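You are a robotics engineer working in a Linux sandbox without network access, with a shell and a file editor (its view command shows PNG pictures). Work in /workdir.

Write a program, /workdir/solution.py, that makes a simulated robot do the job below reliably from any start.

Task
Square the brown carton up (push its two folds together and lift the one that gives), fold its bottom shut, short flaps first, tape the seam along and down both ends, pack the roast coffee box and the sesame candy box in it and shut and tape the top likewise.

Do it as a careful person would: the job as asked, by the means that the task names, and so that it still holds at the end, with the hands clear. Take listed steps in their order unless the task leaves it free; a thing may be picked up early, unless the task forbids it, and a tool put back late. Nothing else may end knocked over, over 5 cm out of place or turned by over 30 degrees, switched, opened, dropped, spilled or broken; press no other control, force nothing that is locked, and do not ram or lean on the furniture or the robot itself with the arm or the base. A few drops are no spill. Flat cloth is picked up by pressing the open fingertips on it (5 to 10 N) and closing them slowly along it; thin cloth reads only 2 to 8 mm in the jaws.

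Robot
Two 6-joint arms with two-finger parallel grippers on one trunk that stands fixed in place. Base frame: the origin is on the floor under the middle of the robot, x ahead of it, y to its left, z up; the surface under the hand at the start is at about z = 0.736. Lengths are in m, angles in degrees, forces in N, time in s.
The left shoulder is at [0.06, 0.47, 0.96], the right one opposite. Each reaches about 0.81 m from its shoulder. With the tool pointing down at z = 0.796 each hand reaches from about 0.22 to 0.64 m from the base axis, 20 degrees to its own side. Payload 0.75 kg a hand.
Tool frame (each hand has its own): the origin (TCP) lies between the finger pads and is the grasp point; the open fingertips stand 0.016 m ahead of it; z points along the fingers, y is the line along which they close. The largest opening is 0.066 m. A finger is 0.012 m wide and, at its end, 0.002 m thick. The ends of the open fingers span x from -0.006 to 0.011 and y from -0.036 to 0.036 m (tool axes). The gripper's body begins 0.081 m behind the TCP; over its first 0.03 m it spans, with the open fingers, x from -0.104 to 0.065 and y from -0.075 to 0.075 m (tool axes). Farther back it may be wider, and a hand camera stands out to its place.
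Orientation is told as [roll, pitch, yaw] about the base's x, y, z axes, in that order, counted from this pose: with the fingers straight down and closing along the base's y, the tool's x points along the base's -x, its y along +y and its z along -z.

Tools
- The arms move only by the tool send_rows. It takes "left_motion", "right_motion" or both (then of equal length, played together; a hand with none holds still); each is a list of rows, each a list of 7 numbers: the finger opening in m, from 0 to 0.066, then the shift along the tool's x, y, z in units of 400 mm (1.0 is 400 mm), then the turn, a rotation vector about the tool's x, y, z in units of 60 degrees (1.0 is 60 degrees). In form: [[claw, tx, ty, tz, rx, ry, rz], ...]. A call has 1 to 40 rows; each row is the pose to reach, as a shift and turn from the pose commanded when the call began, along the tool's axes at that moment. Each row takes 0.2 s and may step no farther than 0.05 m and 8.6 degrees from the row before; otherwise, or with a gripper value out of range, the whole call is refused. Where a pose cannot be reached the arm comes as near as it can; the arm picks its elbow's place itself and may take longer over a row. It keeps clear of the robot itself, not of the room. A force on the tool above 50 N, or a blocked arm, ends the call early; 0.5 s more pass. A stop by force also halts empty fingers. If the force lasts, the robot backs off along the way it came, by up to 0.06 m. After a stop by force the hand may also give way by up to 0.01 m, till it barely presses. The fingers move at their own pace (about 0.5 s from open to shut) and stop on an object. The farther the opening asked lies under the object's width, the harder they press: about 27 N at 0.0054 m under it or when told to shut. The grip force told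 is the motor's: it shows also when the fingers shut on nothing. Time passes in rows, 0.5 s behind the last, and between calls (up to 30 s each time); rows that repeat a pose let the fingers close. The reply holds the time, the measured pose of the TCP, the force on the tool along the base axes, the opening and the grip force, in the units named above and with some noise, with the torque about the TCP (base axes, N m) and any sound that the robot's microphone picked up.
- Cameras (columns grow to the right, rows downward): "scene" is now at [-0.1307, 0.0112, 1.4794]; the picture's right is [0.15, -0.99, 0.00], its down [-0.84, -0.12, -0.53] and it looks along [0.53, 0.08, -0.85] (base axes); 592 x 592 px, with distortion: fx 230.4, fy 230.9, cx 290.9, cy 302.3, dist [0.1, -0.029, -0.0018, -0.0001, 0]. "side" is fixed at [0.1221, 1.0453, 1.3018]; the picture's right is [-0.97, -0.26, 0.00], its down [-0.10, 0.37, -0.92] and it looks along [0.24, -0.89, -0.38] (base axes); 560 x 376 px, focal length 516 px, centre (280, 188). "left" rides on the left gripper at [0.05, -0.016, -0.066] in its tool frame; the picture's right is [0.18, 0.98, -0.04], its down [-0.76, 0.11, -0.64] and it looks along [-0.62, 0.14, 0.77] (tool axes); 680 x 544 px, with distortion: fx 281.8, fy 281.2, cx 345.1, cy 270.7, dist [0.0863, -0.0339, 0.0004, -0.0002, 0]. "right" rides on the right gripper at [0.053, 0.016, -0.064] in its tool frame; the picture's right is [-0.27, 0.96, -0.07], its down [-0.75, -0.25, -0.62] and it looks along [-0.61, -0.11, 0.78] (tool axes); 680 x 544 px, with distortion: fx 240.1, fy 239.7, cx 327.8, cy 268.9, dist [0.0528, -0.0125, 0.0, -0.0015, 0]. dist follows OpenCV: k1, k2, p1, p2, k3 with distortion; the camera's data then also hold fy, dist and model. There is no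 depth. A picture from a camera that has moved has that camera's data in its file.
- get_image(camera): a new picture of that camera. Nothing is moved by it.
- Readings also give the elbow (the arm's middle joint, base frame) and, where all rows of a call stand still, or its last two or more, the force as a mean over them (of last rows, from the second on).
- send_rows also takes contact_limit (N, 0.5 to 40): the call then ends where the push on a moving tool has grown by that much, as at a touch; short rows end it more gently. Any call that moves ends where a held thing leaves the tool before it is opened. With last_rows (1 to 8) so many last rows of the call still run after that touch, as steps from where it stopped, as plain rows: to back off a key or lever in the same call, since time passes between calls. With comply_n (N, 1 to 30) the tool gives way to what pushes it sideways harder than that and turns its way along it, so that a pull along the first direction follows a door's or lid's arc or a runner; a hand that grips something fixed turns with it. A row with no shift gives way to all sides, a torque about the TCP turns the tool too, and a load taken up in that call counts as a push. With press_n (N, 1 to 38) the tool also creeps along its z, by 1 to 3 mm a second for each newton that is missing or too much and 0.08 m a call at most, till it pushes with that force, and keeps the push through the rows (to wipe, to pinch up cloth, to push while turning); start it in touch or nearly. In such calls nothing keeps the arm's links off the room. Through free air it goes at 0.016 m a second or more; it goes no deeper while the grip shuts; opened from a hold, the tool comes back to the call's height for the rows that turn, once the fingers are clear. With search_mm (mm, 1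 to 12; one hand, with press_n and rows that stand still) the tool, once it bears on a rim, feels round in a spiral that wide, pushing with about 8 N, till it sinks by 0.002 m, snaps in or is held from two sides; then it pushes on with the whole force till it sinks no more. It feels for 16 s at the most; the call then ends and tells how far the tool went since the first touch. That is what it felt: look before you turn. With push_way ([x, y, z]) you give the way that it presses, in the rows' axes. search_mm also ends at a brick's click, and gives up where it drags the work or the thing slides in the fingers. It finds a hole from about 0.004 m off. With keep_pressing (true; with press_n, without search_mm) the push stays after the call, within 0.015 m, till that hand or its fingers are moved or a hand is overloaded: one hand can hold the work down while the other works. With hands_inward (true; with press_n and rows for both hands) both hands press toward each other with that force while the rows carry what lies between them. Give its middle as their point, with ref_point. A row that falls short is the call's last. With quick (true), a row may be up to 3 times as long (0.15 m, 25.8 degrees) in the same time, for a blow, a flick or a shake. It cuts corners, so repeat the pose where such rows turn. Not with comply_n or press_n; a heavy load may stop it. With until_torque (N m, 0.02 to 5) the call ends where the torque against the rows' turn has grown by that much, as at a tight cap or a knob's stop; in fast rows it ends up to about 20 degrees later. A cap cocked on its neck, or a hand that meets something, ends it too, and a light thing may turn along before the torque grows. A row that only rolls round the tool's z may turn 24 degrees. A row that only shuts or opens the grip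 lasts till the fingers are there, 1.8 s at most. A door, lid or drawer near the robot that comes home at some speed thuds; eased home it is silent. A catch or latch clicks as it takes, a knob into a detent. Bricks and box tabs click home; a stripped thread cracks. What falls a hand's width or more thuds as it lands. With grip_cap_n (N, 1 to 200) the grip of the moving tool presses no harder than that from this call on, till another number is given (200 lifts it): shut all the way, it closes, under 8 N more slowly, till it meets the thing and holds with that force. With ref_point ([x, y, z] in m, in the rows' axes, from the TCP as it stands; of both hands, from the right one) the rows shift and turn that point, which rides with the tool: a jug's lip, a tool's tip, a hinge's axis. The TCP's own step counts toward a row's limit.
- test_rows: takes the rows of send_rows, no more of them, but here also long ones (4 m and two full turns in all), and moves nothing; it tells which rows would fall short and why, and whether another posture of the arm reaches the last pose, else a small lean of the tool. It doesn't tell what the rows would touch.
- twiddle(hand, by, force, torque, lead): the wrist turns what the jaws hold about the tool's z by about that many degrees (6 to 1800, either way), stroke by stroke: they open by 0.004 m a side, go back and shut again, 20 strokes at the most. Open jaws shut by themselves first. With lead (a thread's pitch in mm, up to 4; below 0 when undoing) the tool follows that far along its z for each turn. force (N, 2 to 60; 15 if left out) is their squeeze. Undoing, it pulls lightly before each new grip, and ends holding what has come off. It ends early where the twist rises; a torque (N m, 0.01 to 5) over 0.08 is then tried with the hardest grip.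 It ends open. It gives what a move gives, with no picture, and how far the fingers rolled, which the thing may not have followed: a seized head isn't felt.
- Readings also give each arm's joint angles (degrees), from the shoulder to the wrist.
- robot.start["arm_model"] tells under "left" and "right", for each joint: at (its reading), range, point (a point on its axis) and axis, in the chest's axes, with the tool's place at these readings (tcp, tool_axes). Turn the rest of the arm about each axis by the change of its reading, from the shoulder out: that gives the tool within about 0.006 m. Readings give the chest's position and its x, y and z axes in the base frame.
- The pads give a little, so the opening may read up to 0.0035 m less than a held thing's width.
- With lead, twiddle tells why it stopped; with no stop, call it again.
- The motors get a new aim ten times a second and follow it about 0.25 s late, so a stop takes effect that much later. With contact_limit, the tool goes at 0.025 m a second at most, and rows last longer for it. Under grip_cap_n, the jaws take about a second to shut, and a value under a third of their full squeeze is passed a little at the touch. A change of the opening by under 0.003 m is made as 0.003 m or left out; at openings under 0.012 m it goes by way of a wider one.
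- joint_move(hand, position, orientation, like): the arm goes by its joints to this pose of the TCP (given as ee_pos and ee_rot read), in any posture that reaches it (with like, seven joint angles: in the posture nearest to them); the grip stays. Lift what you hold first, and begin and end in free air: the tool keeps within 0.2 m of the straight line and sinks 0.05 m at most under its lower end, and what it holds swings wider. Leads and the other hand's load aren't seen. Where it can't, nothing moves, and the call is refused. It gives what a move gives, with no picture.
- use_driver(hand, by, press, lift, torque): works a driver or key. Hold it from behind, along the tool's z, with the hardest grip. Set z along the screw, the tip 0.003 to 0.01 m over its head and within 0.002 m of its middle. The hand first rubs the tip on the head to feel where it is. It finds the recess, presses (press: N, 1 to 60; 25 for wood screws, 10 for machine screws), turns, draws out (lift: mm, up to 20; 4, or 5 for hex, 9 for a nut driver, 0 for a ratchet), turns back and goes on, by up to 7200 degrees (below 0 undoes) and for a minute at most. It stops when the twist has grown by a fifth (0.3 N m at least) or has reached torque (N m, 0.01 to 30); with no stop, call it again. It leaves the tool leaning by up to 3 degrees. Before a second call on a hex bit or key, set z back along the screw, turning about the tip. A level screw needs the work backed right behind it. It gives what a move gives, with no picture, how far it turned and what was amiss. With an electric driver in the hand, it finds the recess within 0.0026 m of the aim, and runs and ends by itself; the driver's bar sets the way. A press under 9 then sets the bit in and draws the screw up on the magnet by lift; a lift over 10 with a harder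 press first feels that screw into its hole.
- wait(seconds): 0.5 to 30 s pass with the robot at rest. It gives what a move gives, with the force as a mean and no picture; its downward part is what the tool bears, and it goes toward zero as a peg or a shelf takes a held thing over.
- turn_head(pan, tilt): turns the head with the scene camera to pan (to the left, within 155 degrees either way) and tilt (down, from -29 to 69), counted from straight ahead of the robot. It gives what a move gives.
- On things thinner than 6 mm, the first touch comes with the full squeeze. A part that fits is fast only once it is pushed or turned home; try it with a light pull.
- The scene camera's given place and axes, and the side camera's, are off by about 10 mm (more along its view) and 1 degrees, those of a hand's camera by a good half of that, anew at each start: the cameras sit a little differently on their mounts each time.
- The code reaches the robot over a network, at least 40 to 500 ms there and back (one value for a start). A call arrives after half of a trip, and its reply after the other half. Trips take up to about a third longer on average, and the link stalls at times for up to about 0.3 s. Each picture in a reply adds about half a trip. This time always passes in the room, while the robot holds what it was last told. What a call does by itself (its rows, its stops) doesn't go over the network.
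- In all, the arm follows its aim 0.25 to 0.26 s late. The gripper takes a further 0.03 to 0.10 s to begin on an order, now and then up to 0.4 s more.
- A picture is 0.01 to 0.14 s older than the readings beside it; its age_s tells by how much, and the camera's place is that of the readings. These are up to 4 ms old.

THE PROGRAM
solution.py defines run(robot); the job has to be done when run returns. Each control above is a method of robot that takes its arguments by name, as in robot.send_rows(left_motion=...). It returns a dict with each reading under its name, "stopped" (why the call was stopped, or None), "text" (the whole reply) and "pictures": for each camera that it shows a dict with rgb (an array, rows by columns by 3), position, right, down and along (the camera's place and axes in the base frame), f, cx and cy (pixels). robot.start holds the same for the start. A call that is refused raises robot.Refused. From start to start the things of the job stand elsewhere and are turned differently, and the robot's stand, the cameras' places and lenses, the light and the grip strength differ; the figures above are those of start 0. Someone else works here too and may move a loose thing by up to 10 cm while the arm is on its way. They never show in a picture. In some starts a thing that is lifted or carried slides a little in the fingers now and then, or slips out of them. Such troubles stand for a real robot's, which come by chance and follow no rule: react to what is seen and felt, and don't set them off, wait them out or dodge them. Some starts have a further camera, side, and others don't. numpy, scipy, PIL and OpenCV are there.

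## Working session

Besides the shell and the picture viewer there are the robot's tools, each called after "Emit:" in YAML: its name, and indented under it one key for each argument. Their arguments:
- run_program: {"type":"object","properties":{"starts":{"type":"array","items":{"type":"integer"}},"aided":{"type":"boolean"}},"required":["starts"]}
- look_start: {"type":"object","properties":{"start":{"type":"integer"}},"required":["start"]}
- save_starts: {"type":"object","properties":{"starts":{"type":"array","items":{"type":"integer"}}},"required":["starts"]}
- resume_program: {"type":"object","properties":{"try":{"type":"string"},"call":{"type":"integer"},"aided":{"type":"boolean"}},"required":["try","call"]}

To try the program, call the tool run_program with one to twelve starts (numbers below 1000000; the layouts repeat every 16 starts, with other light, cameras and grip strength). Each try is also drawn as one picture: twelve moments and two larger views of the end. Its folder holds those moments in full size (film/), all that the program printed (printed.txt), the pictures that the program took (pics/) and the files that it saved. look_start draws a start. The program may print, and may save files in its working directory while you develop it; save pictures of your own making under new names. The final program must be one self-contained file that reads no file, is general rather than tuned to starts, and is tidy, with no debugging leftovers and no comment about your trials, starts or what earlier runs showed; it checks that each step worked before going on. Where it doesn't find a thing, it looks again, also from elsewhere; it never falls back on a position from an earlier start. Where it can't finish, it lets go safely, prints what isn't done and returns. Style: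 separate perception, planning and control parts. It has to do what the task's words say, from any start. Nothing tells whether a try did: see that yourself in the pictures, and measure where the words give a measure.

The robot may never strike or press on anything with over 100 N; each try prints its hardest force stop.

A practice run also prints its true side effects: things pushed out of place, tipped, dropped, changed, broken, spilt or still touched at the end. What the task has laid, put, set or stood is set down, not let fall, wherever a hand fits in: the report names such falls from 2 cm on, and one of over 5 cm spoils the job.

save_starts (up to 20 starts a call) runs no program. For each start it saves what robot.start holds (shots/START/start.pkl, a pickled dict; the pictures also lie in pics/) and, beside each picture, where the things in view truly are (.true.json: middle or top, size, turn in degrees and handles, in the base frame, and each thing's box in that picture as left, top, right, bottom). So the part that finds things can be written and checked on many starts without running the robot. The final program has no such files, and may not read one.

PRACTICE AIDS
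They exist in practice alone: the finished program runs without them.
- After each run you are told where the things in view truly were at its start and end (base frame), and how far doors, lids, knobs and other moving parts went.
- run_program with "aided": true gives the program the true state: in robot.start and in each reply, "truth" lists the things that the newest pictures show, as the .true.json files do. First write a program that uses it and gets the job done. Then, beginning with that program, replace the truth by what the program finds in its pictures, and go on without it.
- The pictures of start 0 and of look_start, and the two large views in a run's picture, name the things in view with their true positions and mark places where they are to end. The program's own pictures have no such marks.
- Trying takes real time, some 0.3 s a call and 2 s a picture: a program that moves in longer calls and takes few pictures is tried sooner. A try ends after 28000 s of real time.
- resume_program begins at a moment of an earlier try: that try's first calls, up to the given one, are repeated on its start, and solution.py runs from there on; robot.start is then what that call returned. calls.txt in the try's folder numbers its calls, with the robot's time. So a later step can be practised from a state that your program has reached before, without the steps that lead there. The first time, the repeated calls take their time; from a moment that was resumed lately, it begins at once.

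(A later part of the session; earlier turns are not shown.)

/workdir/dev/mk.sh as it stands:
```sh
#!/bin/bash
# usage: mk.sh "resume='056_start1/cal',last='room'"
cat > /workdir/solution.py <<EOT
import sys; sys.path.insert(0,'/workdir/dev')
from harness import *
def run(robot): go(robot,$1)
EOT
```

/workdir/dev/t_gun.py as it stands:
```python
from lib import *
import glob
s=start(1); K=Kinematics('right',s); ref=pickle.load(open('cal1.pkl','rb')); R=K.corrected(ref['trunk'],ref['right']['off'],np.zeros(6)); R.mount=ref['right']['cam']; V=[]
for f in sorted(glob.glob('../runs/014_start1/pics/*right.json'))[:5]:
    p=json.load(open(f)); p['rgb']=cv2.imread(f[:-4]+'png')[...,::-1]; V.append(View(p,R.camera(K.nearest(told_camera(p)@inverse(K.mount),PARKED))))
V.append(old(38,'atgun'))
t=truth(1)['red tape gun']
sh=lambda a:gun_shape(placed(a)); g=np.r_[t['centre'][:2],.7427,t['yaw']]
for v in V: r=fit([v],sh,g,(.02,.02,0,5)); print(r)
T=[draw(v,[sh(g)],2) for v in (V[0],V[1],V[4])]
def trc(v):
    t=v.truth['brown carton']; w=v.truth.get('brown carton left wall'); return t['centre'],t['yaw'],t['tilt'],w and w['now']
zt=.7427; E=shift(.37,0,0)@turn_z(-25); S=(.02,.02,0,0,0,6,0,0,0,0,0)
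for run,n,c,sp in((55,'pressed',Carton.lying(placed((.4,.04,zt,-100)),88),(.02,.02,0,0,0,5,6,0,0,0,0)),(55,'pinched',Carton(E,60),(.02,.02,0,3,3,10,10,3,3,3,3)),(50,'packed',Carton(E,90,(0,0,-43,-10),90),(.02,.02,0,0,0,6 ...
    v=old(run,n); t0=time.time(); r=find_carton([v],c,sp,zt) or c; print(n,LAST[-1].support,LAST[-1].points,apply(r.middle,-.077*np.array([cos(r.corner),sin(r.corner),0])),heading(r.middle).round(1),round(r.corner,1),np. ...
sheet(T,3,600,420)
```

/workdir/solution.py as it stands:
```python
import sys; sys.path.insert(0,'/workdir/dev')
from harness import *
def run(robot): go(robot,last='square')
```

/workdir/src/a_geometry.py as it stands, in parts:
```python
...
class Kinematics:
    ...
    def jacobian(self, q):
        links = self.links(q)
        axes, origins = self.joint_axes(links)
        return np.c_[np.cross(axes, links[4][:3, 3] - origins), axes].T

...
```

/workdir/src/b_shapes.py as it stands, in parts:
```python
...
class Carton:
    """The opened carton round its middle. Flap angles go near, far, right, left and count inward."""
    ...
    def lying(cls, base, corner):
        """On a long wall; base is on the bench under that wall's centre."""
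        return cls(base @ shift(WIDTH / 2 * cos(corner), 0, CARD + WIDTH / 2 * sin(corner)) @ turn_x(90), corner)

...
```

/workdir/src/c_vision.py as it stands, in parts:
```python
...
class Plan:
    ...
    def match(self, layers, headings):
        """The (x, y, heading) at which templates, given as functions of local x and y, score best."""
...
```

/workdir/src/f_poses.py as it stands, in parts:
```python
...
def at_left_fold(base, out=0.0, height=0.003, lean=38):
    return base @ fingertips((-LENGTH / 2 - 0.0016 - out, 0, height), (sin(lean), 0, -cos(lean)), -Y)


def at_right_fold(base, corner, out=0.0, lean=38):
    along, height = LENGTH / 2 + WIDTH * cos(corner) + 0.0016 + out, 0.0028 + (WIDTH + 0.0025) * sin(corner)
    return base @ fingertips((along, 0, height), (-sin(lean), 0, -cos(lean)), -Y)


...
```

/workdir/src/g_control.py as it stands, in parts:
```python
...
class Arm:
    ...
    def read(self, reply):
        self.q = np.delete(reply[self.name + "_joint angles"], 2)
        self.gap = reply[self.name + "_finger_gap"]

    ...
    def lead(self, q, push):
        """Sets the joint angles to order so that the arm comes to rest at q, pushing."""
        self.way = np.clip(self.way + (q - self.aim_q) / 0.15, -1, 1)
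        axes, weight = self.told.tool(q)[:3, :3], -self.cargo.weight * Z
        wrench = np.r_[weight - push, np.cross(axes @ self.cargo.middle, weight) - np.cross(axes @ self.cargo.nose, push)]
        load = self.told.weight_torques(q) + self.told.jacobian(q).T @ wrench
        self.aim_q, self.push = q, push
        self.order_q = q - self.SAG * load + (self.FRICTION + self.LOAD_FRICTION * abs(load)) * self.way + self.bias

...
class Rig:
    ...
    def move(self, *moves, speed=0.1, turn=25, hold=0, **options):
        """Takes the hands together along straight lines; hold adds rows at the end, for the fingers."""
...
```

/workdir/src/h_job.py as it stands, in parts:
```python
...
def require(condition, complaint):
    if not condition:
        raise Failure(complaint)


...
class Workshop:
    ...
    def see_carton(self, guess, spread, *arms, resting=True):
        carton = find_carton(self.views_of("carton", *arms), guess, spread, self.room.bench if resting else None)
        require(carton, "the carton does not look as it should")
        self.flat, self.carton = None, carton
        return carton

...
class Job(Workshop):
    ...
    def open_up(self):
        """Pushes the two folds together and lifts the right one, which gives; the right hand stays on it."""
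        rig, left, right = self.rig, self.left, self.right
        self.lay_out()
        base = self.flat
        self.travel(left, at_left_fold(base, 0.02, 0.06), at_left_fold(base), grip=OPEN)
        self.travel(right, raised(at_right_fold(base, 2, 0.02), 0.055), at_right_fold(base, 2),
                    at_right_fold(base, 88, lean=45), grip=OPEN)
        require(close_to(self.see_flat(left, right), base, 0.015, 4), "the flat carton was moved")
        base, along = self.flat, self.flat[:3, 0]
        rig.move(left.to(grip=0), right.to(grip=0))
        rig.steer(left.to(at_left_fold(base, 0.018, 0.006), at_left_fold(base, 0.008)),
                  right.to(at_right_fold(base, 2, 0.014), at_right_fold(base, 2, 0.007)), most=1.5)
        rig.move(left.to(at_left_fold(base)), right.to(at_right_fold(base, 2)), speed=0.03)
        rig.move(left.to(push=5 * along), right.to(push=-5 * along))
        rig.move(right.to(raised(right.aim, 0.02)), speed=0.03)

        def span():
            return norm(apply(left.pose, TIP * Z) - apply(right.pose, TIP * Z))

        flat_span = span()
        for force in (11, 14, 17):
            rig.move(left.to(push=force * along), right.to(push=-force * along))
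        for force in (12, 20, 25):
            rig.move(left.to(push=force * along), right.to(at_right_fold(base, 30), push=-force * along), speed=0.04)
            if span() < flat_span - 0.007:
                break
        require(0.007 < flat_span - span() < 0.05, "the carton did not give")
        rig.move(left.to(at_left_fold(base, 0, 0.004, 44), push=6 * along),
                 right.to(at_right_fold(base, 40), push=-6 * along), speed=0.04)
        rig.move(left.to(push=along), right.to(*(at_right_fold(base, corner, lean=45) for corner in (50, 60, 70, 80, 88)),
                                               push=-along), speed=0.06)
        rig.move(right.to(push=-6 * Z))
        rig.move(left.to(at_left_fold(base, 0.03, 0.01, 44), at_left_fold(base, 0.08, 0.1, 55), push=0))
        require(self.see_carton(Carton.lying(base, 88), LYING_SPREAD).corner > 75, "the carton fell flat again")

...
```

```bash
cd /workdir; python3 - <<'EOF'
import re
def sub(f,a,b,n=1):
    s=open(f).read(); assert s.count(a)>=1,(f,a); assert n==0 or s.count(a)==n,(s.count(a),a); open(f,'w').write(s.replace(a,b))
open('dev/ed.py','w').write('''import glob
def sub(a,b,n=1):
    fs=[f for f in sorted(glob.glob('/workdir/src/[a-z]_*.py')) if a in open(f).read()]; c=sum(open(f).read().count(a) for f in fs)
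    assert c and (n==0 or c==n),(c,a)
    for f in fs: s=open(f).read(); open(f,'w').write(s.replace(a,b))
def func(name,text):
    """replace a whole def/class by name"""
    import re
    hits=[]
    for f in sorted(glob.glob('/workdir/src/[a-z]_*.py')):
        L=open(f).read().split('\\n')
        hits+=[(f,i) for i,l in enumerate(L) if re.match(r'\\s*(def|class) '+name+r'\\b',l) and len(l)-len(l.lstrip())<=4]
    assert len(hits)==1,(name,hits)
    f,i=hits[0]; L=open(f).read().split('\\n'); ind=len(L[i])-len(L[i].lstrip()); j=i+1
    while j<len(L) and (not L[j].strip() or len(L[j])-len(L[j].lstrip())>ind): j+=1
    if text:
        while not L[j-1].strip(): j-=1
    open(f,'w').write('\\n'.join(L[:i]+(text.strip('\\n').split('\\n') if text else [])+L[j:]))
''')
EOF
cd dev; python3 - <<'EOF'
from ed import *
sub('''        self.way = np.clip(self.way + (q - self.aim_q) / 0.15, -1, 1)
''','''        jacobian = self.told.jacobian(q)
        self.way = np.clip(self.way + (q - self.aim_q + self.SAG * ((push - self.push) @ jacobian[:3])) / 0.15, -1, 1)
''')
sub("self.told.jacobian(q).T @ wrench","wrench @ jacobian")
sub("at_right_fold(base, 88, lean=45), grip=OPEN)","at_right_fold(base, 95, lean=45), grip=OPEN)")
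sub("(50, 60, 70, 80, 88)","(50, 60, 70, 80, 88, 95)")
sub("""        rig.move(right.to(push=-6 * Z))
        rig.move(left.to(at_left_fold(base, 0.03, 0.01, 44), at_left_fold(base, 0.08, 0.1, 55), push=0))
        require(self.see_carton(Carton.lying(base, 88)""","""        rig.move(right.to(push=-10 * Z - 2 * along))
        rig.move(left.to(at_left_fold(base, 0.04, 0.006, 44), at_left_fold(base, 0.08, 0.1, 55), push=0))
        require(self.see_carton(Carton.lying(base, 93)""")
sub("""        rig.move(left.to(at_left_fold(base)), right.to(at_right_fold(base, 2)), speed=0.03)
""","""        rig.move(left.to(at_left_fold(base)), right.to(at_right_fold(base, 2)), speed=0.03)
""")
EOF
./mk.sh "resume='057_start1/room',last='square',watch=['open_up','stand_up','square_up']"
```

```text
(no output)
```

Emit:
resume_program:
  try: "057_start1"
  call: 95
  aided: true

```text
start 1: the program ran to its end; ended at 272 s after 112 calls; force stops 0; side effects: none; picture: runs/058_start1/film.png
truly, at the start (base frame, m): brown carton middle [0.355, -0.009, 0.745], turned -109.0 degrees; roast coffee box middle [0.574, 0.076, 0.774], turned 138.0 degrees; brown carton inside top [0.313, 0.005, 0.821], turned -109.0 degrees; sesame candy box middle [0.395, 0.201, 0.764], turned 95.0 degrees; brown carton back wall middle [0.307, -0.152, 0.754], turned to 178.0 degrees (shut 90.0, open 0.0); brown carton back top flap middle [0.392, -0.18, 0.754], turned to 0.0 degrees (shut 90.0, open 0.0); brown carton back bottom flap middle [0.223, -0.123, 0.754], turned to 0.0 degrees (shut 90.0, open 0.0); brown carton front top flap middle [0.439, -0.038, 0.745], turned to 0.0 degrees (shut 90.0, open 0.0); brown carton left wall middle [0.366, 0.024, 0.751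], turned to 2.0 degrees (shut 90.0, open 0.0); brown carton front bottom flap middle [0.271, 0.019, 0.745], turned to 0.0 degrees (shut 90.0, open 0.0); brown carton left top flap middle [0.447, -0.003, 0.751], turned to 0.0 degrees (shut 90.0, open 0.0); brown carton left bottom flap middle [0.286, 0.051, 0.751], turned to 0.0 degrees (shut 90.0, open 0.0); red tape gun middle [0.488, -0.407, 0.772], turned 14.0 degrees
truly, at the end (base frame, m): brown carton middle [0.34, -0.072, 0.869], turned -25.0 degrees; roast coffee box middle [0.35, 0.374, 0.774], turned 162.0 degrees; brown carton inside top [0.372, -0.002, 0.914], turned -25.0 degrees; sesame candy box middle [0.529, 0.463, 0.764], turned 180.0 degrees; brown carton right bottom flap middle [0.475, -0.05, 0.954], turned to -0.3 degrees (shut 90.0, open 0.0); brown carton left bottom flap middle [0.271, 0.044, 0.954], turned to -0.4 degrees (shut 90.0, open 0.0); brown carton back bottom flap middle [0.406, 0.066, 0.958], turned to -0.0 degrees (shut 90.0, open 0.0); brown carton front bottom flap middle [0.34, -0.072, 0.958], turned to 0.0 degrees (shut 90.0, open 0.0); brown carton right wall middle [0.475, -0.049, 0.869], turned to 88.9 degrees (shut 90.0, open 0.0); brown carton left wall middle [0.271, 0.044, 0.869], turned to 88.9 degrees (shut 90.0, open 0.0); brown carton back wall middle [0.406, 0.066, 0.869], turned to 91.1 degrees (shut 90.0, open 0.0); brown carton right top flap middle [0.475, -0.05, 0.784], turned to -0.0 degrees (shut 90.0, open 0.0); brown carton left top flap middle [0.271, 0.044, 0.784], turned to 0.0 degrees (shut 90.0, open 0.0); brown carton back top flap middle [0.406, 0.066, 0.781], turned to 0.3 degrees (shut 90.0, open 0.0); brown carton front top flap middle [0.34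, -0.072, 0.781], turned to 0.3 degrees (shut 90.0, open 0.0); carton leaflet middle [0.757, -0.111, 0.876], turned -88.0 degrees
truly, parts that move: brown carton back wall turns from 90 (shut) to 0 (open) degrees: 178 at the start, 45 to 178 on the way, 91.1 at the end; brown carton back top flap turns from 90 (shut) to 0 (open) degrees: 0 at the start, 0 to 0.3 on the way, 0.3 at the end; brown carton back bottom flap turns from 90 (shut) to 0 (open) degrees: 0 at the start, 0 to 0 on the way, -0 at the end; brown carton front top flap turns from 90 (shut) to 0 (open) degrees: 0 at the start, 0 to 0.3 on the way, 0.3 at the end; brown carton left wall turns from 90 (shut) to 0 (open) degrees: 2 at the start, 2 to 135 on the way, 88.9 at the end; brown carton front bottom flap turns from 90 (shut) to 0 (open) degrees: 0 at the start, 0 to 0 on the way, 0 at the end; brown carton left top flap turns from 90 (shut) to 0 (open) degrees: 0 at the start, 0 to 0 on the way, 0 at the end; brown carton left bottom flap turns from 90 (shut) to 0 (open) degrees: 0 at the start, -5 to 1.6 on the way, -0.4 at the end
resumed dq [np.float64(0.0), np.float64(0.0)]
done open: call 154 t=202
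done stand: call 183 t=233
done square: call 207 t=272
```

```bash
cd /workdir/runs/058_start1; grep -v "swing" log.txt | cut -c1-230 | sed -n '/open_up:269/,$p'; tail -1 calls.txt; cd ../../dev; ./mk.sh "resume='058_start1/square',last='check',watch=['fold_','tape']"
```

```text
  146 196s [open_up:269] l [425 155 756] lag[-1 -5  1] F[1 1 2] g0.0 | r [381 -79 908] lag[-2  1  0] F[-5 -7  0] g0.0
      (array([399,  35, 745]), -100.0, 0) bbf=0 btf=0 bw=87 fbf=0 ftf=0 lbf=0 ltf=0 lw=93 rbf=-0 rtf=-0 rw=93
  148 197s [open_up:271] r [379 -79 908] lag[-1  1  0] F[1 0 8] g0.0
      (array([399,  35, 745]), -100.0, 1) bbf=0 btf=0 bw=87 fbf=0 ftf=0 lbf=0 ltf=0 lw=93 rbf=-0 rtf=-0 rw=93
  150 200s [open_up:272] l [441 231 852] lag[-1 -1 -1] F[ 4 -1 -4] g0.0
      (array([398,  35, 744]), -100.0, 0) bbf=0 btf=0 bw=88 fbf=0 ftf=0 lbf=0 ltf=0 lw=92 rbf=-0 rtf=-0 rw=92
153 see_carton [open_up:273] [0.402 0.037 0.821] h-100.2 tilt90 c92 [0 0 0 0] err [3 0 0][ 2 -2  0][ 4 -2  1][ 2 -3  1] | bbf=0 btf=0 bw=88 fbf=0 ftf=0 lbf=0 ltf=0 lw=92 rbf=-0 rtf=-0 rw=92 sup [0.98] 0.1s
done open: call 154 t=202
== stand
      (array([398,  35, 744]), -100.0, 0) bbf=0 btf=0 bw=88 fbf=0 ftf=0 lbf=0 ltf=0 lw=92 rbf=-0 rtf=-0 rw=92
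  157 208s [stand_up:290] l [286 174 864] lag[ 0 -2 -1] F[-1  4  3] g44.4
      (array([398,  35, 744]), -100.0, 0) bbf=0 btf=0 bw=88 fbf=0 ftf=0 lbf=0 ltf=0 lw=92 rbf=-0 rtf=-0 rw=92
  159 210s [stand_up:290] l [317 167 839] lag[0 0 0] F[-1  4  2] g44.4
      (array([398,  35, 744]), -100.0, 0) bbf=0 btf=0 bw=88 fbf=0 ftf=0 lbf=0 ltf=0 lw=92 rbf=-0 rtf=-0 rw=92
  161 211s [pinch:310<stand_up:291] l [318 166 838] lag[-1  0  1] F[-2  1  0] g2.4
      (array([399,  35, 744]), -101.0, 0) bbf=0 btf=0 bw=88 fbf=0 ftf=0 lbf=2 ltf=0 lw=92 rbf=-0 rtf=-0 rw=92
  163 212s [stand_up:292] r [381 -80 909] lag[-3  1 -2] F[-2 -2 -4] g0.0
      (array([401,  36, 745]), -100.0, 1) bbf=0 btf=0 bw=88 fbf=0 ftf=0 lbf=0 ltf=0 lw=92 rbf=-0 rtf=-0 rw=92
  165 215s [stand_up:294] r [ 355 -208 1007] lag[1 1 1] F[ 2  2 -2] g0.0
      (array([401,  36, 756]), -100.0, 6) bbf=0 btf=0 bw=95 fbf=0 ftf=0 lbf=0 ltf=0 lw=85 rbf=-0 rtf=-0 rw=85
      (array([401,  36, 756]), -100.0, 6) bbf=0 btf=0 bw=95 fbf=0 ftf=0 lbf=0 ltf=0 lw=85 rbf=-0 rtf=-0 rw=85
  169 223s [stand_up:296] l [ 302   72 1005] lag[-1 -1  2] F[-5  6 -3] g2.4
      (array([300, -27, 890]), -39.0, 87) bbf=0 btf=0 bw=121 fbf=0 ftf=0 lbf=-4 ltf=0 lw=59 rbf=-0 rtf=-0 rw=59
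172 see_carton [stand_up:298] [ 0.379 -0.001  0.882] h-38.3 tilt6 c59 [0 0 0 0] err [ 8 -1 -8][ 8  0 -7][ 9 -1 -8][ 8 -2 -8] | bbf=0 btf=0 bw=121 fbf=0 ftf=0 lbf=-4 ltf=0 lw=59 rbf=-0 rtf=-0 rw=59 sup [0.95] 0.1s
  173 226s [stand_up:301] l [ 288   79 1001] lag[ 0 -1  1] F[ 6 -6  1] g2.4
      (array([297, -26, 895]), -34.0, 90) bbf=0 btf=0 bw=123 fbf=0 ftf=0 lbf=-5 ltf=0 lw=57 rbf=-0 rtf=-0 rw=57
  175 227s [stand_up:302] l [289  78 981] lag[-1  0  1] F[ 1 -1  2] g2.4
      (array([298, -28, 876]), -34.0, 90) bbf=0 btf=0 bw=123 fbf=0 ftf=0 lbf=-5 ltf=0 lw=57 rbf=-0 rtf=-0 rw=57
  177 229s [stand_up:303] l [290  78 980] lag[-1  0  2] F[1 0 2] g35.4
      (array([297, -28, 868]), -33.0, 90) bbf=-0 btf=0 bw=123 fbf=0 ftf=0 lbf=-1 ltf=0 lw=57 rbf=0 rtf=-0 rw=57
  179 230s [stand_up:304] l [ 289   77 1047] lag[-1  1 -5] F[-2  2 -4] g35.4
      (array([297, -28, 868]), -33.0, 90) bbf=-0 btf=0 bw=123 fbf=0 ftf=0 lbf=-1 ltf=0 lw=57 rbf=0 rtf=-0 rw=57
182 see_carton [stand_up:305] [0.369 0.004 0.869] h-32.6 tilt0 c56 [ 1  1 -2  3] err [3 0 1][ 3 -1  1][ 4 -1  1][ 4 -1  1] | bbf=-0 btf=0 bw=123 fbf=0 ftf=0 lbf=-1 ltf=0 lw=57 rbf=0 rtf=-0 rw=57 sup [0.92] 0.2s
done stand: call 183 t=233
== square
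189 see_carton [take_flaps:319<square_up:336] [0.369 0.004 0.869] h-33.0 tilt0 c57 [-1  3  0  1] err [2 1 1][3 0 1][ 2 -1  1][ 3 -1  1] | bbf=-0 btf=0 bw=123 fbf=0 ftf=0 lbf=-1 ltf=0 lw=57 rbf=0 rtf=-0 rw=57 sup [0.83] 0.5s
  190 242s [take_flaps:321<square_up:336] l [ 284   70 1022] lag[ 0 -1  0] F[ 5 -8  2] g45.3 | r [ 468  -52 1023] lag[ 2 -2 -1] F[8 9 2] g45.0
      (array([297, -28, 868]), -33.0, 90) bbf=-0 btf=0 bw=123 fbf=0 ftf=0 lbf=-1 ltf=0 lw=57 rbf=0 rtf=-0 rw=57
  192 243s [take_flaps:321<square_up:336] l [285  70 971] lag[ 0 -1  1] F[ 0 -1  2] g45.3 | r [470 -52 971] lag[ 1 -2  1] F[1 2 2] g45.0
      (array([297, -28, 868]), -33.0, 90) bbf=-0 btf=0 bw=123 fbf=0 ftf=0 lbf=-1 ltf=0 lw=57 rbf=0 rtf=-0 rw=57
  194 244s [pinch:310<take_flaps:322<square_up:336] l [285  70 970] lag[ 0 -1  2] F[ 1 -2  2] g2.4 | r [470 -53 971] lag[ 1 -1  2] F[-2 -3  2] g2.4
      (array([297, -28, 868]), -33.0, 90) bbf=-0 btf=0 bw=124 fbf=0 ftf=0 lbf=-0 ltf=0 lw=56 rbf=-0 rtf=-0 rw=56
  196 247s [carry:332<square_up:337] l [380 112 975] lag[9 6 1] F[-9  5 -1] g3.0 | r [ 383 -109  978] lag[-10   6  -1] F[8 5 0] g3.0
      (array([320, -62, 874]), -89.0, 90) bbf=-0 btf=0 bw=45 fbf=0 ftf=0 lbf=1 ltf=0 lw=135 rbf=1 rtf=-0 rw=135
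  199 266s [carry:332<square_up:339] l [275  56 971] lag[2 1 1] F[ 0 -1  2] g2.4 | r [478 -37 971] lag[ 3 -1  2] F[-6 -4  3] g2.4
      (array([339, -71, 869]), -25.0, 90) bbf=-0 btf=0 bw=91 fbf=0 ftf=0 lbf=-0 ltf=0 lw=89 rbf=-0 rtf=-0 rw=89
  201 268s [square_up:340] l [275  56 971] lag[3 1 1] F[0 0 0] g40.2 | r [478 -37 971] lag[ 2 -1  2] F[-2 -1  0] g40.5
      (array([339, -71, 868]), -25.0, 90) bbf=-0 btf=0 bw=91 fbf=0 ftf=0 lbf=-0 ltf=0 lw=89 rbf=-0 rtf=-0 rw=89
  203 270s [square_up:341] l [ 276   55 1045] lag[ 2  2 -3] F[-1  4 -3] g40.2 | r [ 481  -38 1043] lag[0 0 0] F[-8 -8 -4] g40.5
      (array([339, -71, 868]), -25.0, 90) bbf=-0 btf=0 bw=91 fbf=0 ftf=0 lbf=-0 ltf=0 lw=89 rbf=-0 rtf=-0 rw=89
206 see_carton [square_up:342] [ 0.375 -0.002  0.869] h-23.9 tilt0 c88 [ 0  3 -1  2] err [ 1 -1  1][ 3 -1  1][ 3 -1  1][ 5 -1  1] | bbf=-0 btf=0 bw=91 fbf=0 ftf=0 lbf=-0 ltf=0 lw=89 rbf=-0 rtf=-0 rw=89 sup [0.9] 0.2s
done square: call 207 t=272
207 272.4 s wait
```

Emit:
resume_program:
  try: "058_start1"
  call: 207
  aided: true

```text
start 1: the program ran to its end; ended at 376 s after 126 calls; force stops 0; side effects: gift carton left is still touched; parcel gun is still touched; gift carton front bottom is still touched; picture: runs/059_start1/film.png
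truly, at the start (base frame, m): brown carton middle [0.355, -0.009, 0.745], turned -109.0 degrees; roast coffee box middle [0.574, 0.076, 0.774], turned 138.0 degrees; brown carton inside top [0.313, 0.005, 0.821], turned -109.0 degrees; sesame candy box middle [0.395, 0.201, 0.764], turned 95.0 degrees; brown carton back wall middle [0.307, -0.152, 0.754], turned to 178.0 degrees (shut 90.0, open 0.0); brown carton back top flap middle [0.392, -0.18, 0.754], turned to 0.0 degrees (shut 90.0, open 0.0); brown carton back bottom flap middle [0.223, -0.123, 0.754], turned to 0.0 degrees (shut 90.0, open 0.0); brown carton front top flap middle [0.439, -0.038, 0.745], turned to 0.0 degrees (shut 90.0, open 0.0); brown carton left wall middle [0.366, 0.024, 0.751], turned to 2.0 degrees (shut 90.0, open 0.0); brown carton front bottom flap middle [0.271, 0.019, 0.745], turned to 0.0 degrees (shut 90.0, open 0.0); brown carton left top flap middle [0.447, -0.003, 0.751], turned to 0.0 degrees (shut 90.0, open 0.0); brown carton left bottom flap middle [0.286, 0.051, 0.751], turned to 0.0 degrees (shut 90.0, open 0.0); red tape gun middle [0.488, -0.407, 0.772], turned 14.0 degrees
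truly, at the end (base frame, m): brown carton middle [0.281, -0.021, 0.874], turned -13.0 degrees; roast coffee box middle [0.35, 0.374, 0.774], turned 162.0 degrees; brown carton inside top [0.295, 0.054, 0.919], turned -13.0 degrees; sesame candy box middle [0.529, 0.463, 0.764], turned 180.0 degrees; brown carton right bottom flap middle [0.374, 0.037, 0.945], turned to 59.9 degrees (shut 90.0, open 0.0); brown carton front bottom flap middle [0.276, -0.02, 0.963], turned to 1.6 degrees (shut 90.0, open 0.0); red tape gun middle [0.49, -0.406, 0.825], turned 13.0 degrees; brown carton back bottom flap middle [0.314, 0.128, 0.964], turned to -0.0 degrees (shut 90.0, open 0.0); brown carton left bottom flap middle [0.218, 0.07, 0.938], turned to 55.4 degrees (shut 90.0, open 0.0); brown carton right wall middle [0.41, 0.029, 0.882], turned to 87.9 degrees (shut 90.0, open 0.0); brown carton back wall middle [0.32, 0.128, 0.876], turned to 92.1 degrees (shut 90.0, open 0.0); brown carton left wall middle [0.192, 0.078, 0.868], turned to 87.9 degrees (shut 90.0, open 0.0); brown carton front top flap middle [0.287, -0.023, 0.785], turned to -1.7 degrees (shut 90.0, open 0.0); brown carton right top flap middle [0.415, 0.028, 0.797], turned to -0.0 degrees (shut 90.0, open 0.0); brown carton back top flap middle [0.325, 0.126, 0.787], turned to 1.0 degrees (shut 90.0, open 0.0); brown carton left top flap middle [0.197, 0.077, 0.783], turned to 0.0 degrees (shut 90.0, open 0.0)
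truly, parts that move: brown carton back wall turns from 90 (shut) to 0 (open) degrees: 178 at the start, 45 to 178 on the way, 92.1 at the end; brown carton back top flap turns from 90 (shut) to 0 (open) degrees: 0 at the start, 0 to 2.8 on the way, 1 at the end; brown carton back bottom flap turns from 90 (shut) to 0 (open) degrees: 0 at the start, -3.7 to 0.8 on the way, -0 at the end; brown carton front top flap turns from 90 (shut) to 0 (open) degrees: 0 at the start, -1.8 to 0.7 on the way, -1.7 at the end; brown carton left wall turns from 90 (shut) to 0 (open) degrees: 2 at the start, 2 to 135 on the way, 87.9 at the end; brown carton front bottom flap turns from 90 (shut) to 0 (open) degrees: 0 at the start, -0.4 to 5.2 on the way, 1.6 at the end; brown carton left top flap turns from 90 (shut) to 0 (open) degrees: 0 at the start, 0 to 0 on the way, 0 at the end; brown carton left bottom flap turns from 90 (shut) to 0 (open) degrees: 0 at the start, -5 to 104 on the way, 55.4 at the end
resumed dq [np.float64(0.0), np.float64(0.0)]
done short: call 268 t=317
done long: call 323 t=361
done gun: call 333 t=376
FAIL tape Failure('the right arm finds no way') 333 [458, 98, 91, 19]
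```

```bash
cd /workdir/runs/059_start1; cat > /workdir/dev/lg.sh <<'EOF'
#!/bin/bash
# compact log: lg.sh run [from] [to] ; drops flaps of the lower end
f=$(ls -d /workdir/runs/$1_*)/log.txt
grep -v "swing" $f | sed -n "/${2:-.}/,/${3:-NEVER}/p" | sed -E "s/ [a-z]${D:-t}f=-?[0-9]+//g; s/ (bw|rw)=-?[0-9]+//g; s/array//; s/<[a-z_]+:[0-9]+<[a-z_]+:/<</; s/\[ +/[/g; s/ +/ /g; s/fold_//g; s/_flaps//g" | awk '{ if ($0 ~ /^ (\(\(|None)/) printf " ;%s", $0; else printf "\n%s", $0 } END {print ""}' | cut -c1-260
EOF
chmod +x /workdir/dev/lg.sh; /workdir/dev/lg.sh 059 . "done short"
```

```text
resumed dq [np.float64(0.0), np.float64(0.0)]
== short
211 see_carton [take:319<short:350] [0.373 -0.002 0.869] h-23.9 tilt0 c88 [-1 2 0 0] err [0 -1 1][1 -1 1][1 -1 1][3 -1 1] | bbf=-0 fbf=0 lbf=-0 lw=89 rbf=-0 sup [0.88] 0.5s
 212 276s [take:321<short:350] l [275 53 1006] lag[-1 -1 0] F[4 -7 2] g45.3 ; (([339, -71, 868]), -25.0, 90) bbf=-0 fbf=0 lbf=-0 lw=89 rbf=-0
 214 278s [take:321<short:350] l [274 52 956] lag[1 0 1] F[1 0 2] g45.3 ; (([339, -71, 868]), -25.0, 90) bbf=-0 fbf=0 lbf=-0 lw=89 rbf=-0
 216 279s [pinch:310<<350] l [275 52 954] lag[0 1 3] F[3 -4 6] g2.4 ; (([339, -72, 868]), -25.0, 90) bbf=-0 fbf=0 lbf=0 lw=89 rbf=-0
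 218 280s [short:351] l [274 52 954] lag[1 0 2] F[3 -5 9] g2.4 ; (([339, -72, 868]), -25.0, 90) bbf=-0 fbf=0 lbf=0 lw=89 rbf=-0 ; (([339, -72, 868]), -25.0, 90) bbf=-0 fbf=0 lbf=0 lw=89 rbf=-0
 222 283s [short:365] r [504 -86 970] lag[1 -2 0] F[1 0 2] g50.4 ; (([339, -72, 868]), -25.0, 90) bbf=-0 fbf=0 lbf=0 lw=89 rbf=-0
 224 285s [short:366] r [492 -82 971] lag[-5 3 0] F[-4 -3 -3] g50.1 ; (([338, -72, 868]), -25.0, 90) bbf=-0 fbf=0 lbf=0 lw=89 rbf=5
 226 286s [short:366] r [482 -79 971] lag[-10 8 -6] F[-3 -6 1] g50.1 ; (([337, -73, 869]), -26.0, 90) bbf=-0 fbf=0 lbf=1 lw=89 rbf=12
 228 287s [short:366] r [466 -68 954] lag[-5 4 -1] F[-1 -5 3] g49.8 ; (([336, -72, 868]), -25.0, 90) bbf=-0 fbf=0 lbf=0 lw=89 rbf=41
 230 288s [short:366] r [451 -58 940] lag[4 -3 -1] F[-3 -6 2] g50.4 ; (([336, -72, 868]), -25.0, 90) bbf=-0 fbf=0 lbf=0 lw=89 rbf=70
 232 289s [short:366] r [452 -55 929] lag[2 -3 -4] F[-3 -6 5] g51.3 ; (([336, -72, 868]), -25.0, 90) bbf=-0 fbf=0 lbf=0 lw=88 rbf=82
 234 290s [short:366] r [452 -55 916] lag[3 -4 0] F[-5 -5 4] g50.7 ; (([336, -72, 868]), -25.0, 90) bbf=-0 fbf=0 lbf=0 lw=88 rbf=98
 236 291s [short:366] r [452 -55 915] lag[3 -4 1] F[-1 -3 4] g50.7 ; (([336, -72, 868]), -25.0, 90) bbf=-0 fbf=0 lbf=0 lw=88 rbf=99
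 238 293s [short:368] l [273 52 955] lag[2 0 1] F[-1 2 -4] g2.4 ; (([336, -72, 869]), -25.0, 90) bbf=-0 fbf=0 lbf=-0 lw=88 rbf=100
 240 294s [short:369] l [273 51 957] lag[1 1 -1] F[0 0 -3] g20.4 ; (([335, -72, 868]), -25.0, 90) bbf=-0 fbf=0 lbf=-0 lw=88 rbf=99
 242 296s [short:370] l [295 46 985] lag[-1 0 0] F[-5 6 -2] g66.0 ; (([335, -72, 868]), -25.0, 90) bbf=-0 fbf=0 lbf=-0 lw=88 rbf=99
 244 297s [short:371] l [305 40 990] lag[4 0 0] F[3 -6 2] g66.0 | r [452 -55 914] lag[3 -3 1] F[6 4 4] g50.7 ; (([335, -73, 869]), -24.0, 90) bbf=-0 fbf=0 lbf=6 lw=87 rbf=100
 246 298s [short:371] l [318 33 993] lag[3 2 -5] F[0 -3 5] g66.0 | r [458 -62 914] lag[-3 4 2] F[2 -1 3] g50.7 ; (([341, -79, 868]), -25.0, 90) bbf=-0 fbf=0 lbf=17 lw=87 rbf=100
 248 299s [short:371] l [329 28 983] lag[1 3 -4] F[0 -4 5] g66.0 | r [459 -62 914] lag[-4 3 2] F[10 4 4] g50.7 ; (([342, -78, 868]), -25.0, 90) bbf=-0 fbf=0 lbf=40 lw=87 rbf=102
 250 300s [short:371] l [339 25 961] lag[-1 2 3] F[-3 0 7] g66.0 | r [459 -62 914] lag[-3 3 2] F[10 5 4] g51.0 ; (([341, -78, 868]), -25.0, 90) bbf=-0 fbf=0 lbf=71 lw=87 rbf=102
 252 302s [short:371] l [341 27 948] lag[-1 0 -1] F[-2 -2 6] g65.7 | r [457 -60 913] lag[-2 2 3] F[7 0 2] g51.0 ; (([341, -76, 868]), -26.0, 90) bbf=-0 fbf=0 lbf=91 lw=87 rbf=102
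 254 303s [short:371] l [342 29 936] lag[-3 -2 2] F[0 -1 5] g65.7 | r [450 -57 913] lag[6 -1 2] F[1 -2 2] g51.0 ; (([332, -71, 868]), -26.0, 90) bbf=-0 fbf=0 lbf=104 lw=87 rbf=101
 256 304s [short:372] l [368 18 936] lag[-3 -2 1] F[-4 6 2] g66.0 | r [451 -53 915] lag[5 -5 1] F[8 4 1] g50.7 ; (([334, -69, 868]), -26.0, 90) bbf=-0 fbf=0 lbf=97 lw=88 rbf=100
 258 306s [short:372] l [393 12 914] lag[-1 1 -2] F[-4 5 2] g65.7 | r [450 -54 916] lag[6 -4 0] F[-1 0 0] g50.7 ; (([333, -69, 868]), -26.0, 90) bbf=-0 fbf=0 lbf=99 lw=88 rbf=99
 260 307s [short:372] l [392 12 914] lag[0 1 -2] F[-4 4 2] g65.7 | r [450 -54 916] lag[5 -4 0] F[-4 -2 0] g50.7 ; (([333, -69, 868]), -26.0, 90) bbf=-0 fbf=0 lbf=99 lw=88 rbf=98
 262 310s [short:374] r [485 -106 1044] lag[-1 0 -1] F[7 4 1] g50.4 ; (([333, -69, 868]), -26.0, 90) bbf=-0 fbf=0 lbf=98 lw=88 rbf=95
 264 314s [short:375] l [392 14 921] lag[1 0 -9] F[2 -5 7] g66.0 | r [326 -152 953] lag[0 0 1] F[2 1 2] g66.0 ; (([331, -63, 870]), -27.0, 90) bbf=-4 fbf=0 lbf=95 lw=87 rbf=89
267 see_carton [short:377] [0.37 0.004 0.869] h-25.8 tilt0 c86 [96 96 -1 -3] err [1 0 -1][4 -2 1][3 0 0][3 -2 0] | bbf=-4 fbf=0 lbf=95 lw=87 rbf=89 sup [0.95] 0.2s
done short: call 268 t=317
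== long
 269 318s [right:384<long:386] l [392 20 921] lag[0 0 -9] F[5 -7 6] g66.0 | r [337 -109 953] lag[0 0 0] F[-3 -2 2] g66.0 ; (([328, -56, 870]), -28.0, 91) bbf=-4 fbf=0 lbf=95 lw=88 rbf=89
 271 319s [right:384<long:386] l [391 20 921] lag[0 0 -9] F[0 -2 10] g65.7 | r [343 -93 955] lag[0 0 0] F[-4 -3 1] g66.0 ; (([327, -55, 870]), -28.0, 91) bbf=-4 fbf=0 lbf=95 lw=87 rbf=89
 273 321s [right:384<long:386] l [392 23 920] lag[-1 -3 -8] F[-4 6 6] g65.7 | r [349 -87 958] lag[-1 0 -1] F[-2 -3 -3] g66.0 ; (([328, -52, 872]), -28.0, 91) bbf=-2 fbf=4 lbf=95 lw=87 rbf=91
 275 322s [right:384<long:386] l [398 26 920] lag[-6 -6 -8] F[-1 5 4] g65.7 | r [353 -80 959] lag[-2 0 -2] F[-1 -4 -3] g65.7 ; (([333, -45, 880]), -28.0, 95) bbf=-1 fbf=5 lbf=95 lw=87 rbf=94
 277 324s [right:384<long:386] l [399 24 921] lag[-8 -5 -9] F[0 4 2] g66.0 | r [354 -72 954] lag[0 0 1] F[-4 -5 0] g65.7 ; (([345, -31, 868]), -23.0, 90) bbf=-1 fbf=4 lbf=89 lw=87 rbf=88
 279 325s [right:384<long:386] l [397 23 921] lag[-5 -4 -9] F[-1 4 2] g66.0 | r [358 -67 948] lag[-1 0 0] F[-5 -5 0] g65.7 ; (([347, -24, 868]), -21.0, 90) bbf=-1 fbf=4 lbf=85 lw=88 rbf=88
 281 326s [right:384<long:388] l [396 23 921] lag[-5 -3 -9] F[-1 2 3] g66.0 | r [356 -67 931] lag[2 2 3] F[1 0 3] g66.0 ; (([347, -23, 868]), -21.0, 90) bbf=-1 fbf=2 lbf=85 lw=88 rbf=88
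 283 327s [right:384<long:388] l [396 24 920] lag[-5 -4 -9] F[-2 4 3] g66.0 | r [357 -65 919] lag[1 0 1] F[0 -1 3] g65.7 ; (([347, -22, 868]), -20.0, 90) bbf=0 fbf=2 lbf=84 lw=88 rbf=88
 285 328s [right:384<long:388] l [396 24 920] lag[-5 -4 -9] F[-1 3 4] g66.0 | r [358 -66 907] lag[0 0 1] F[1 1 2] g66.0 ; (([347, -22, 868]), -20.0, 90) bbf=0 fbf=2 lbf=84 lw=88 rbf=88
 287 331s [long:391] r [347 -79 875] lag[10 13 34] F[0 0 1] g66.0 ; (([346, -22, 868]), -20.0, 90) bbf=0 fbf=2 lbf=84 lw=88 rbf=88
 289 333s [long:392] r [340 -89 863] lag[12 12 35] F[0 1 3] g66.0 ; (([346, -22, 868]), -20.0, 90) bbf=0 fbf=2 lbf=84 lw=88 rbf=88
 291 335s [long:393] l [371 57 1044] lag[0 1 -1] F[6 -6 2] g39.9 ; (([326, -16, 868]), -23.0, 90) bbf=1 fbf=1 lbf=56 lw=88 rbf=60
 293 340s [long:394] l [397 75 991] lag[1 1 -1] F[0 -2 3] g66.0 ; (([333, -8, 868]), -22.0, 90) bbf=-0 fbf=1 lbf=55 lw=88 rbf=60
 295 341s [long:395] l [387 53 999] lag[0 1 -1] F[-4 6 -1] g66.0 ; (([333, -7, 868]), -22.0, 90) bbf=-0 fbf=1 lbf=55 lw=88 rbf=60
 297 342s [long:395] l [383 44 998] lag[-1 0 0] F[-3 6 -2] g66.0 ; (([333, -7, 868]), -22.0, 90) bbf=-0 fbf=1 lbf=55 lw=88 rbf=60
 299 343s [long:395] l [377 33 998] lag[0 1 -1] F[-3 7 0] g66.0 ; (([333, -7, 868]), -22.0, 90) bbf=-0 fbf=1 lbf=55 lw=88 rbf=60
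 301 344s [long:395] l [372 24 994] lag[0 -1 -1] F[-3 7 0] g66.0 ; (([332, -10, 868]), -22.0, 89) bbf=-0 fbf=0 lbf=55 lw=88 rbf=60
 303 345s [long:395] l [365 11 982] lag[1 0 1] F[-2 6 -1] g66.0 ; (([328, -21, 868]), -22.0, 85) bbf=-0 fbf=-0 lbf=55 lw=88 rbf=60
 305 346s [long:397] l [363 7 966] lag[0 -1 2] F[2 -1 2] g66.0 ; (([322, -41, 868]), -13.0, 90) bbf=-0 fbf=-0 lbf=55 lw=88 rbf=60
 307 348s [long:397] l [362 6 951] lag[2 1 1] F[1 -2 3] g66.0 ; (([321, -43, 868]), -13.0, 90) bbf=-0 fbf=-0 lbf=55 lw=88 rbf=60
 309 349s [long:397] l [365 6 945] lag[0 3 -6] F[-1 -1 6] g66.0 ; (([322, -43, 868]), -13.0, 90) bbf=-0 fbf=-0 lbf=55 lw=88 rbf=60
 311 350s [long:399] l [363 6 943] lag[2 3 -4] F[1 -4 14] g66.0 ; (([322, -44, 868]), -13.0, 90) bbf=-0 fbf=-0 lbf=55 lw=88 rbf=60
 313 352s [long:400] l [314 33 945] lag[-3 2 -6] F[5 -6 13] g66.0 ; (([280, -21, 873]), -13.0, 90) bbf=-0 fbf=2 lbf=55 lw=88 rbf=60
 315 354s [long:401] l [312 35 942] lag[-1 0 -3] F[3 -3 28] g66.0 ; (([280, -21, 873]), -12.0, 90) bbf=-0 fbf=2 lbf=55 lw=88 rbf=60
 317 356s [long:402] r [353 -76 899] lag[-1 -1 -2] F[-1 1 -3] g66.0 ; (([280, -21, 873]), -12.0, 90) bbf=-0 fbf=2 lbf=55 lw=88 rbf=60
 319 358s [long:403] r [351 -177 948] lag[0 0 0] F[3 2 -2] g66.0 ; (([280, -21, 873]), -12.0, 90) bbf=-0 fbf=2 lbf=55 lw=88 rbf=60
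322 see_carton [long:404] [0.309 0.053 0.869] h-12.5 tilt0 c89 [90 90 90 90] err [11 -1 -4][10 -2 -12][9 -1 -6][9 0 2] | bbf=-0 fbf=2 lbf=55 lw=88 rbf=60 sup [0.32, 0.77] 0.4s
done long: call 323 t=361
== gun
327 see_gun [take_gun:413] [0.489 -0.404 0.742] 14 err [-2 1 0] handle [-2 1 0] sup [0.93] 0.4s
 328 369s [take_gun:418] r [411 -441 808] lag[1 0 0] F[-4 -1 3] g50.1
 329 370s [take_gun:418] r [441 -433 772] lag[2 0 1] F[-3 -1 4] g50.1
 330 371s [take_gun:418] r [450 -431 764] lag[0 0 0] F[-3 -1 3] g50.1
 331 372s [take_gun:419] r [451 -430 764] lag[-1 -1 0] F[-2 0 1] g21.9
 332 375s [take_gun:423] r [450 -431 822] lag[0 0 1] F[5 -2 -7] g21.9
done gun: call 333 t=376
== tape
FAIL tape Failure('the right arm finds no way') 333 [458, 98, 91, 19]
```

```bash
cd /workdir/runs/059_start1; ls *.png; ls pics | head -80 | tr '\n' ' '
```

```text
film.png
v211_carton.png
v267_carton.png
v322_carton.png
v327_gun.png
243_scene.json 243_scene.png 244_left.json 244_left.png 246_scene.json 246_scene.png 248_scene.json 248_scene.png 250_scene.json 250_scene.png 252_scene.json 252_scene.png 254_scene.json 254_scene.png 256_scene.json 256_scene.png 258_scene.json 258_scene.png 260_scene.json 260_scene.png 262_scene.json 262_scene.png 264_scene.json 264_scene.png 266_scene.json 266_scene.png 268_scene.json 268_scene.png 270_scene.json 270_scene.png 272_scene.json 272_scene.png 274_scene.json 274_scene.png 276_scene.json 276_scene.png 278_scene.json 278_scene.png 280_scene.json 280_scene.png 282_scene.json 282_scene.png 284_scene.json 284_scene.png 286_scene.json 286_scene.png 288_scene.json 288_scene.png 290_scene.json 290_scene.png 292_scene.json 292_scene.png 294_scene.json 294_scene.png 296_scene.json 296_scene.png 298_scene.json 298_scene.png 300_scene.json 300_scene.png 303_scene.json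 303_scene.png 305_scene.json 305_scene.png 307_scene.json 307_scene.png 309_scene.json 309_scene.png 311_scene.json 311_scene.png 313_scene.json 313_scene.png 315_scene.json 315_scene.png 317_scene.json 317_scene.png 319_scene.json 319_scene.png 321_scene.json 321_scene.png 
```

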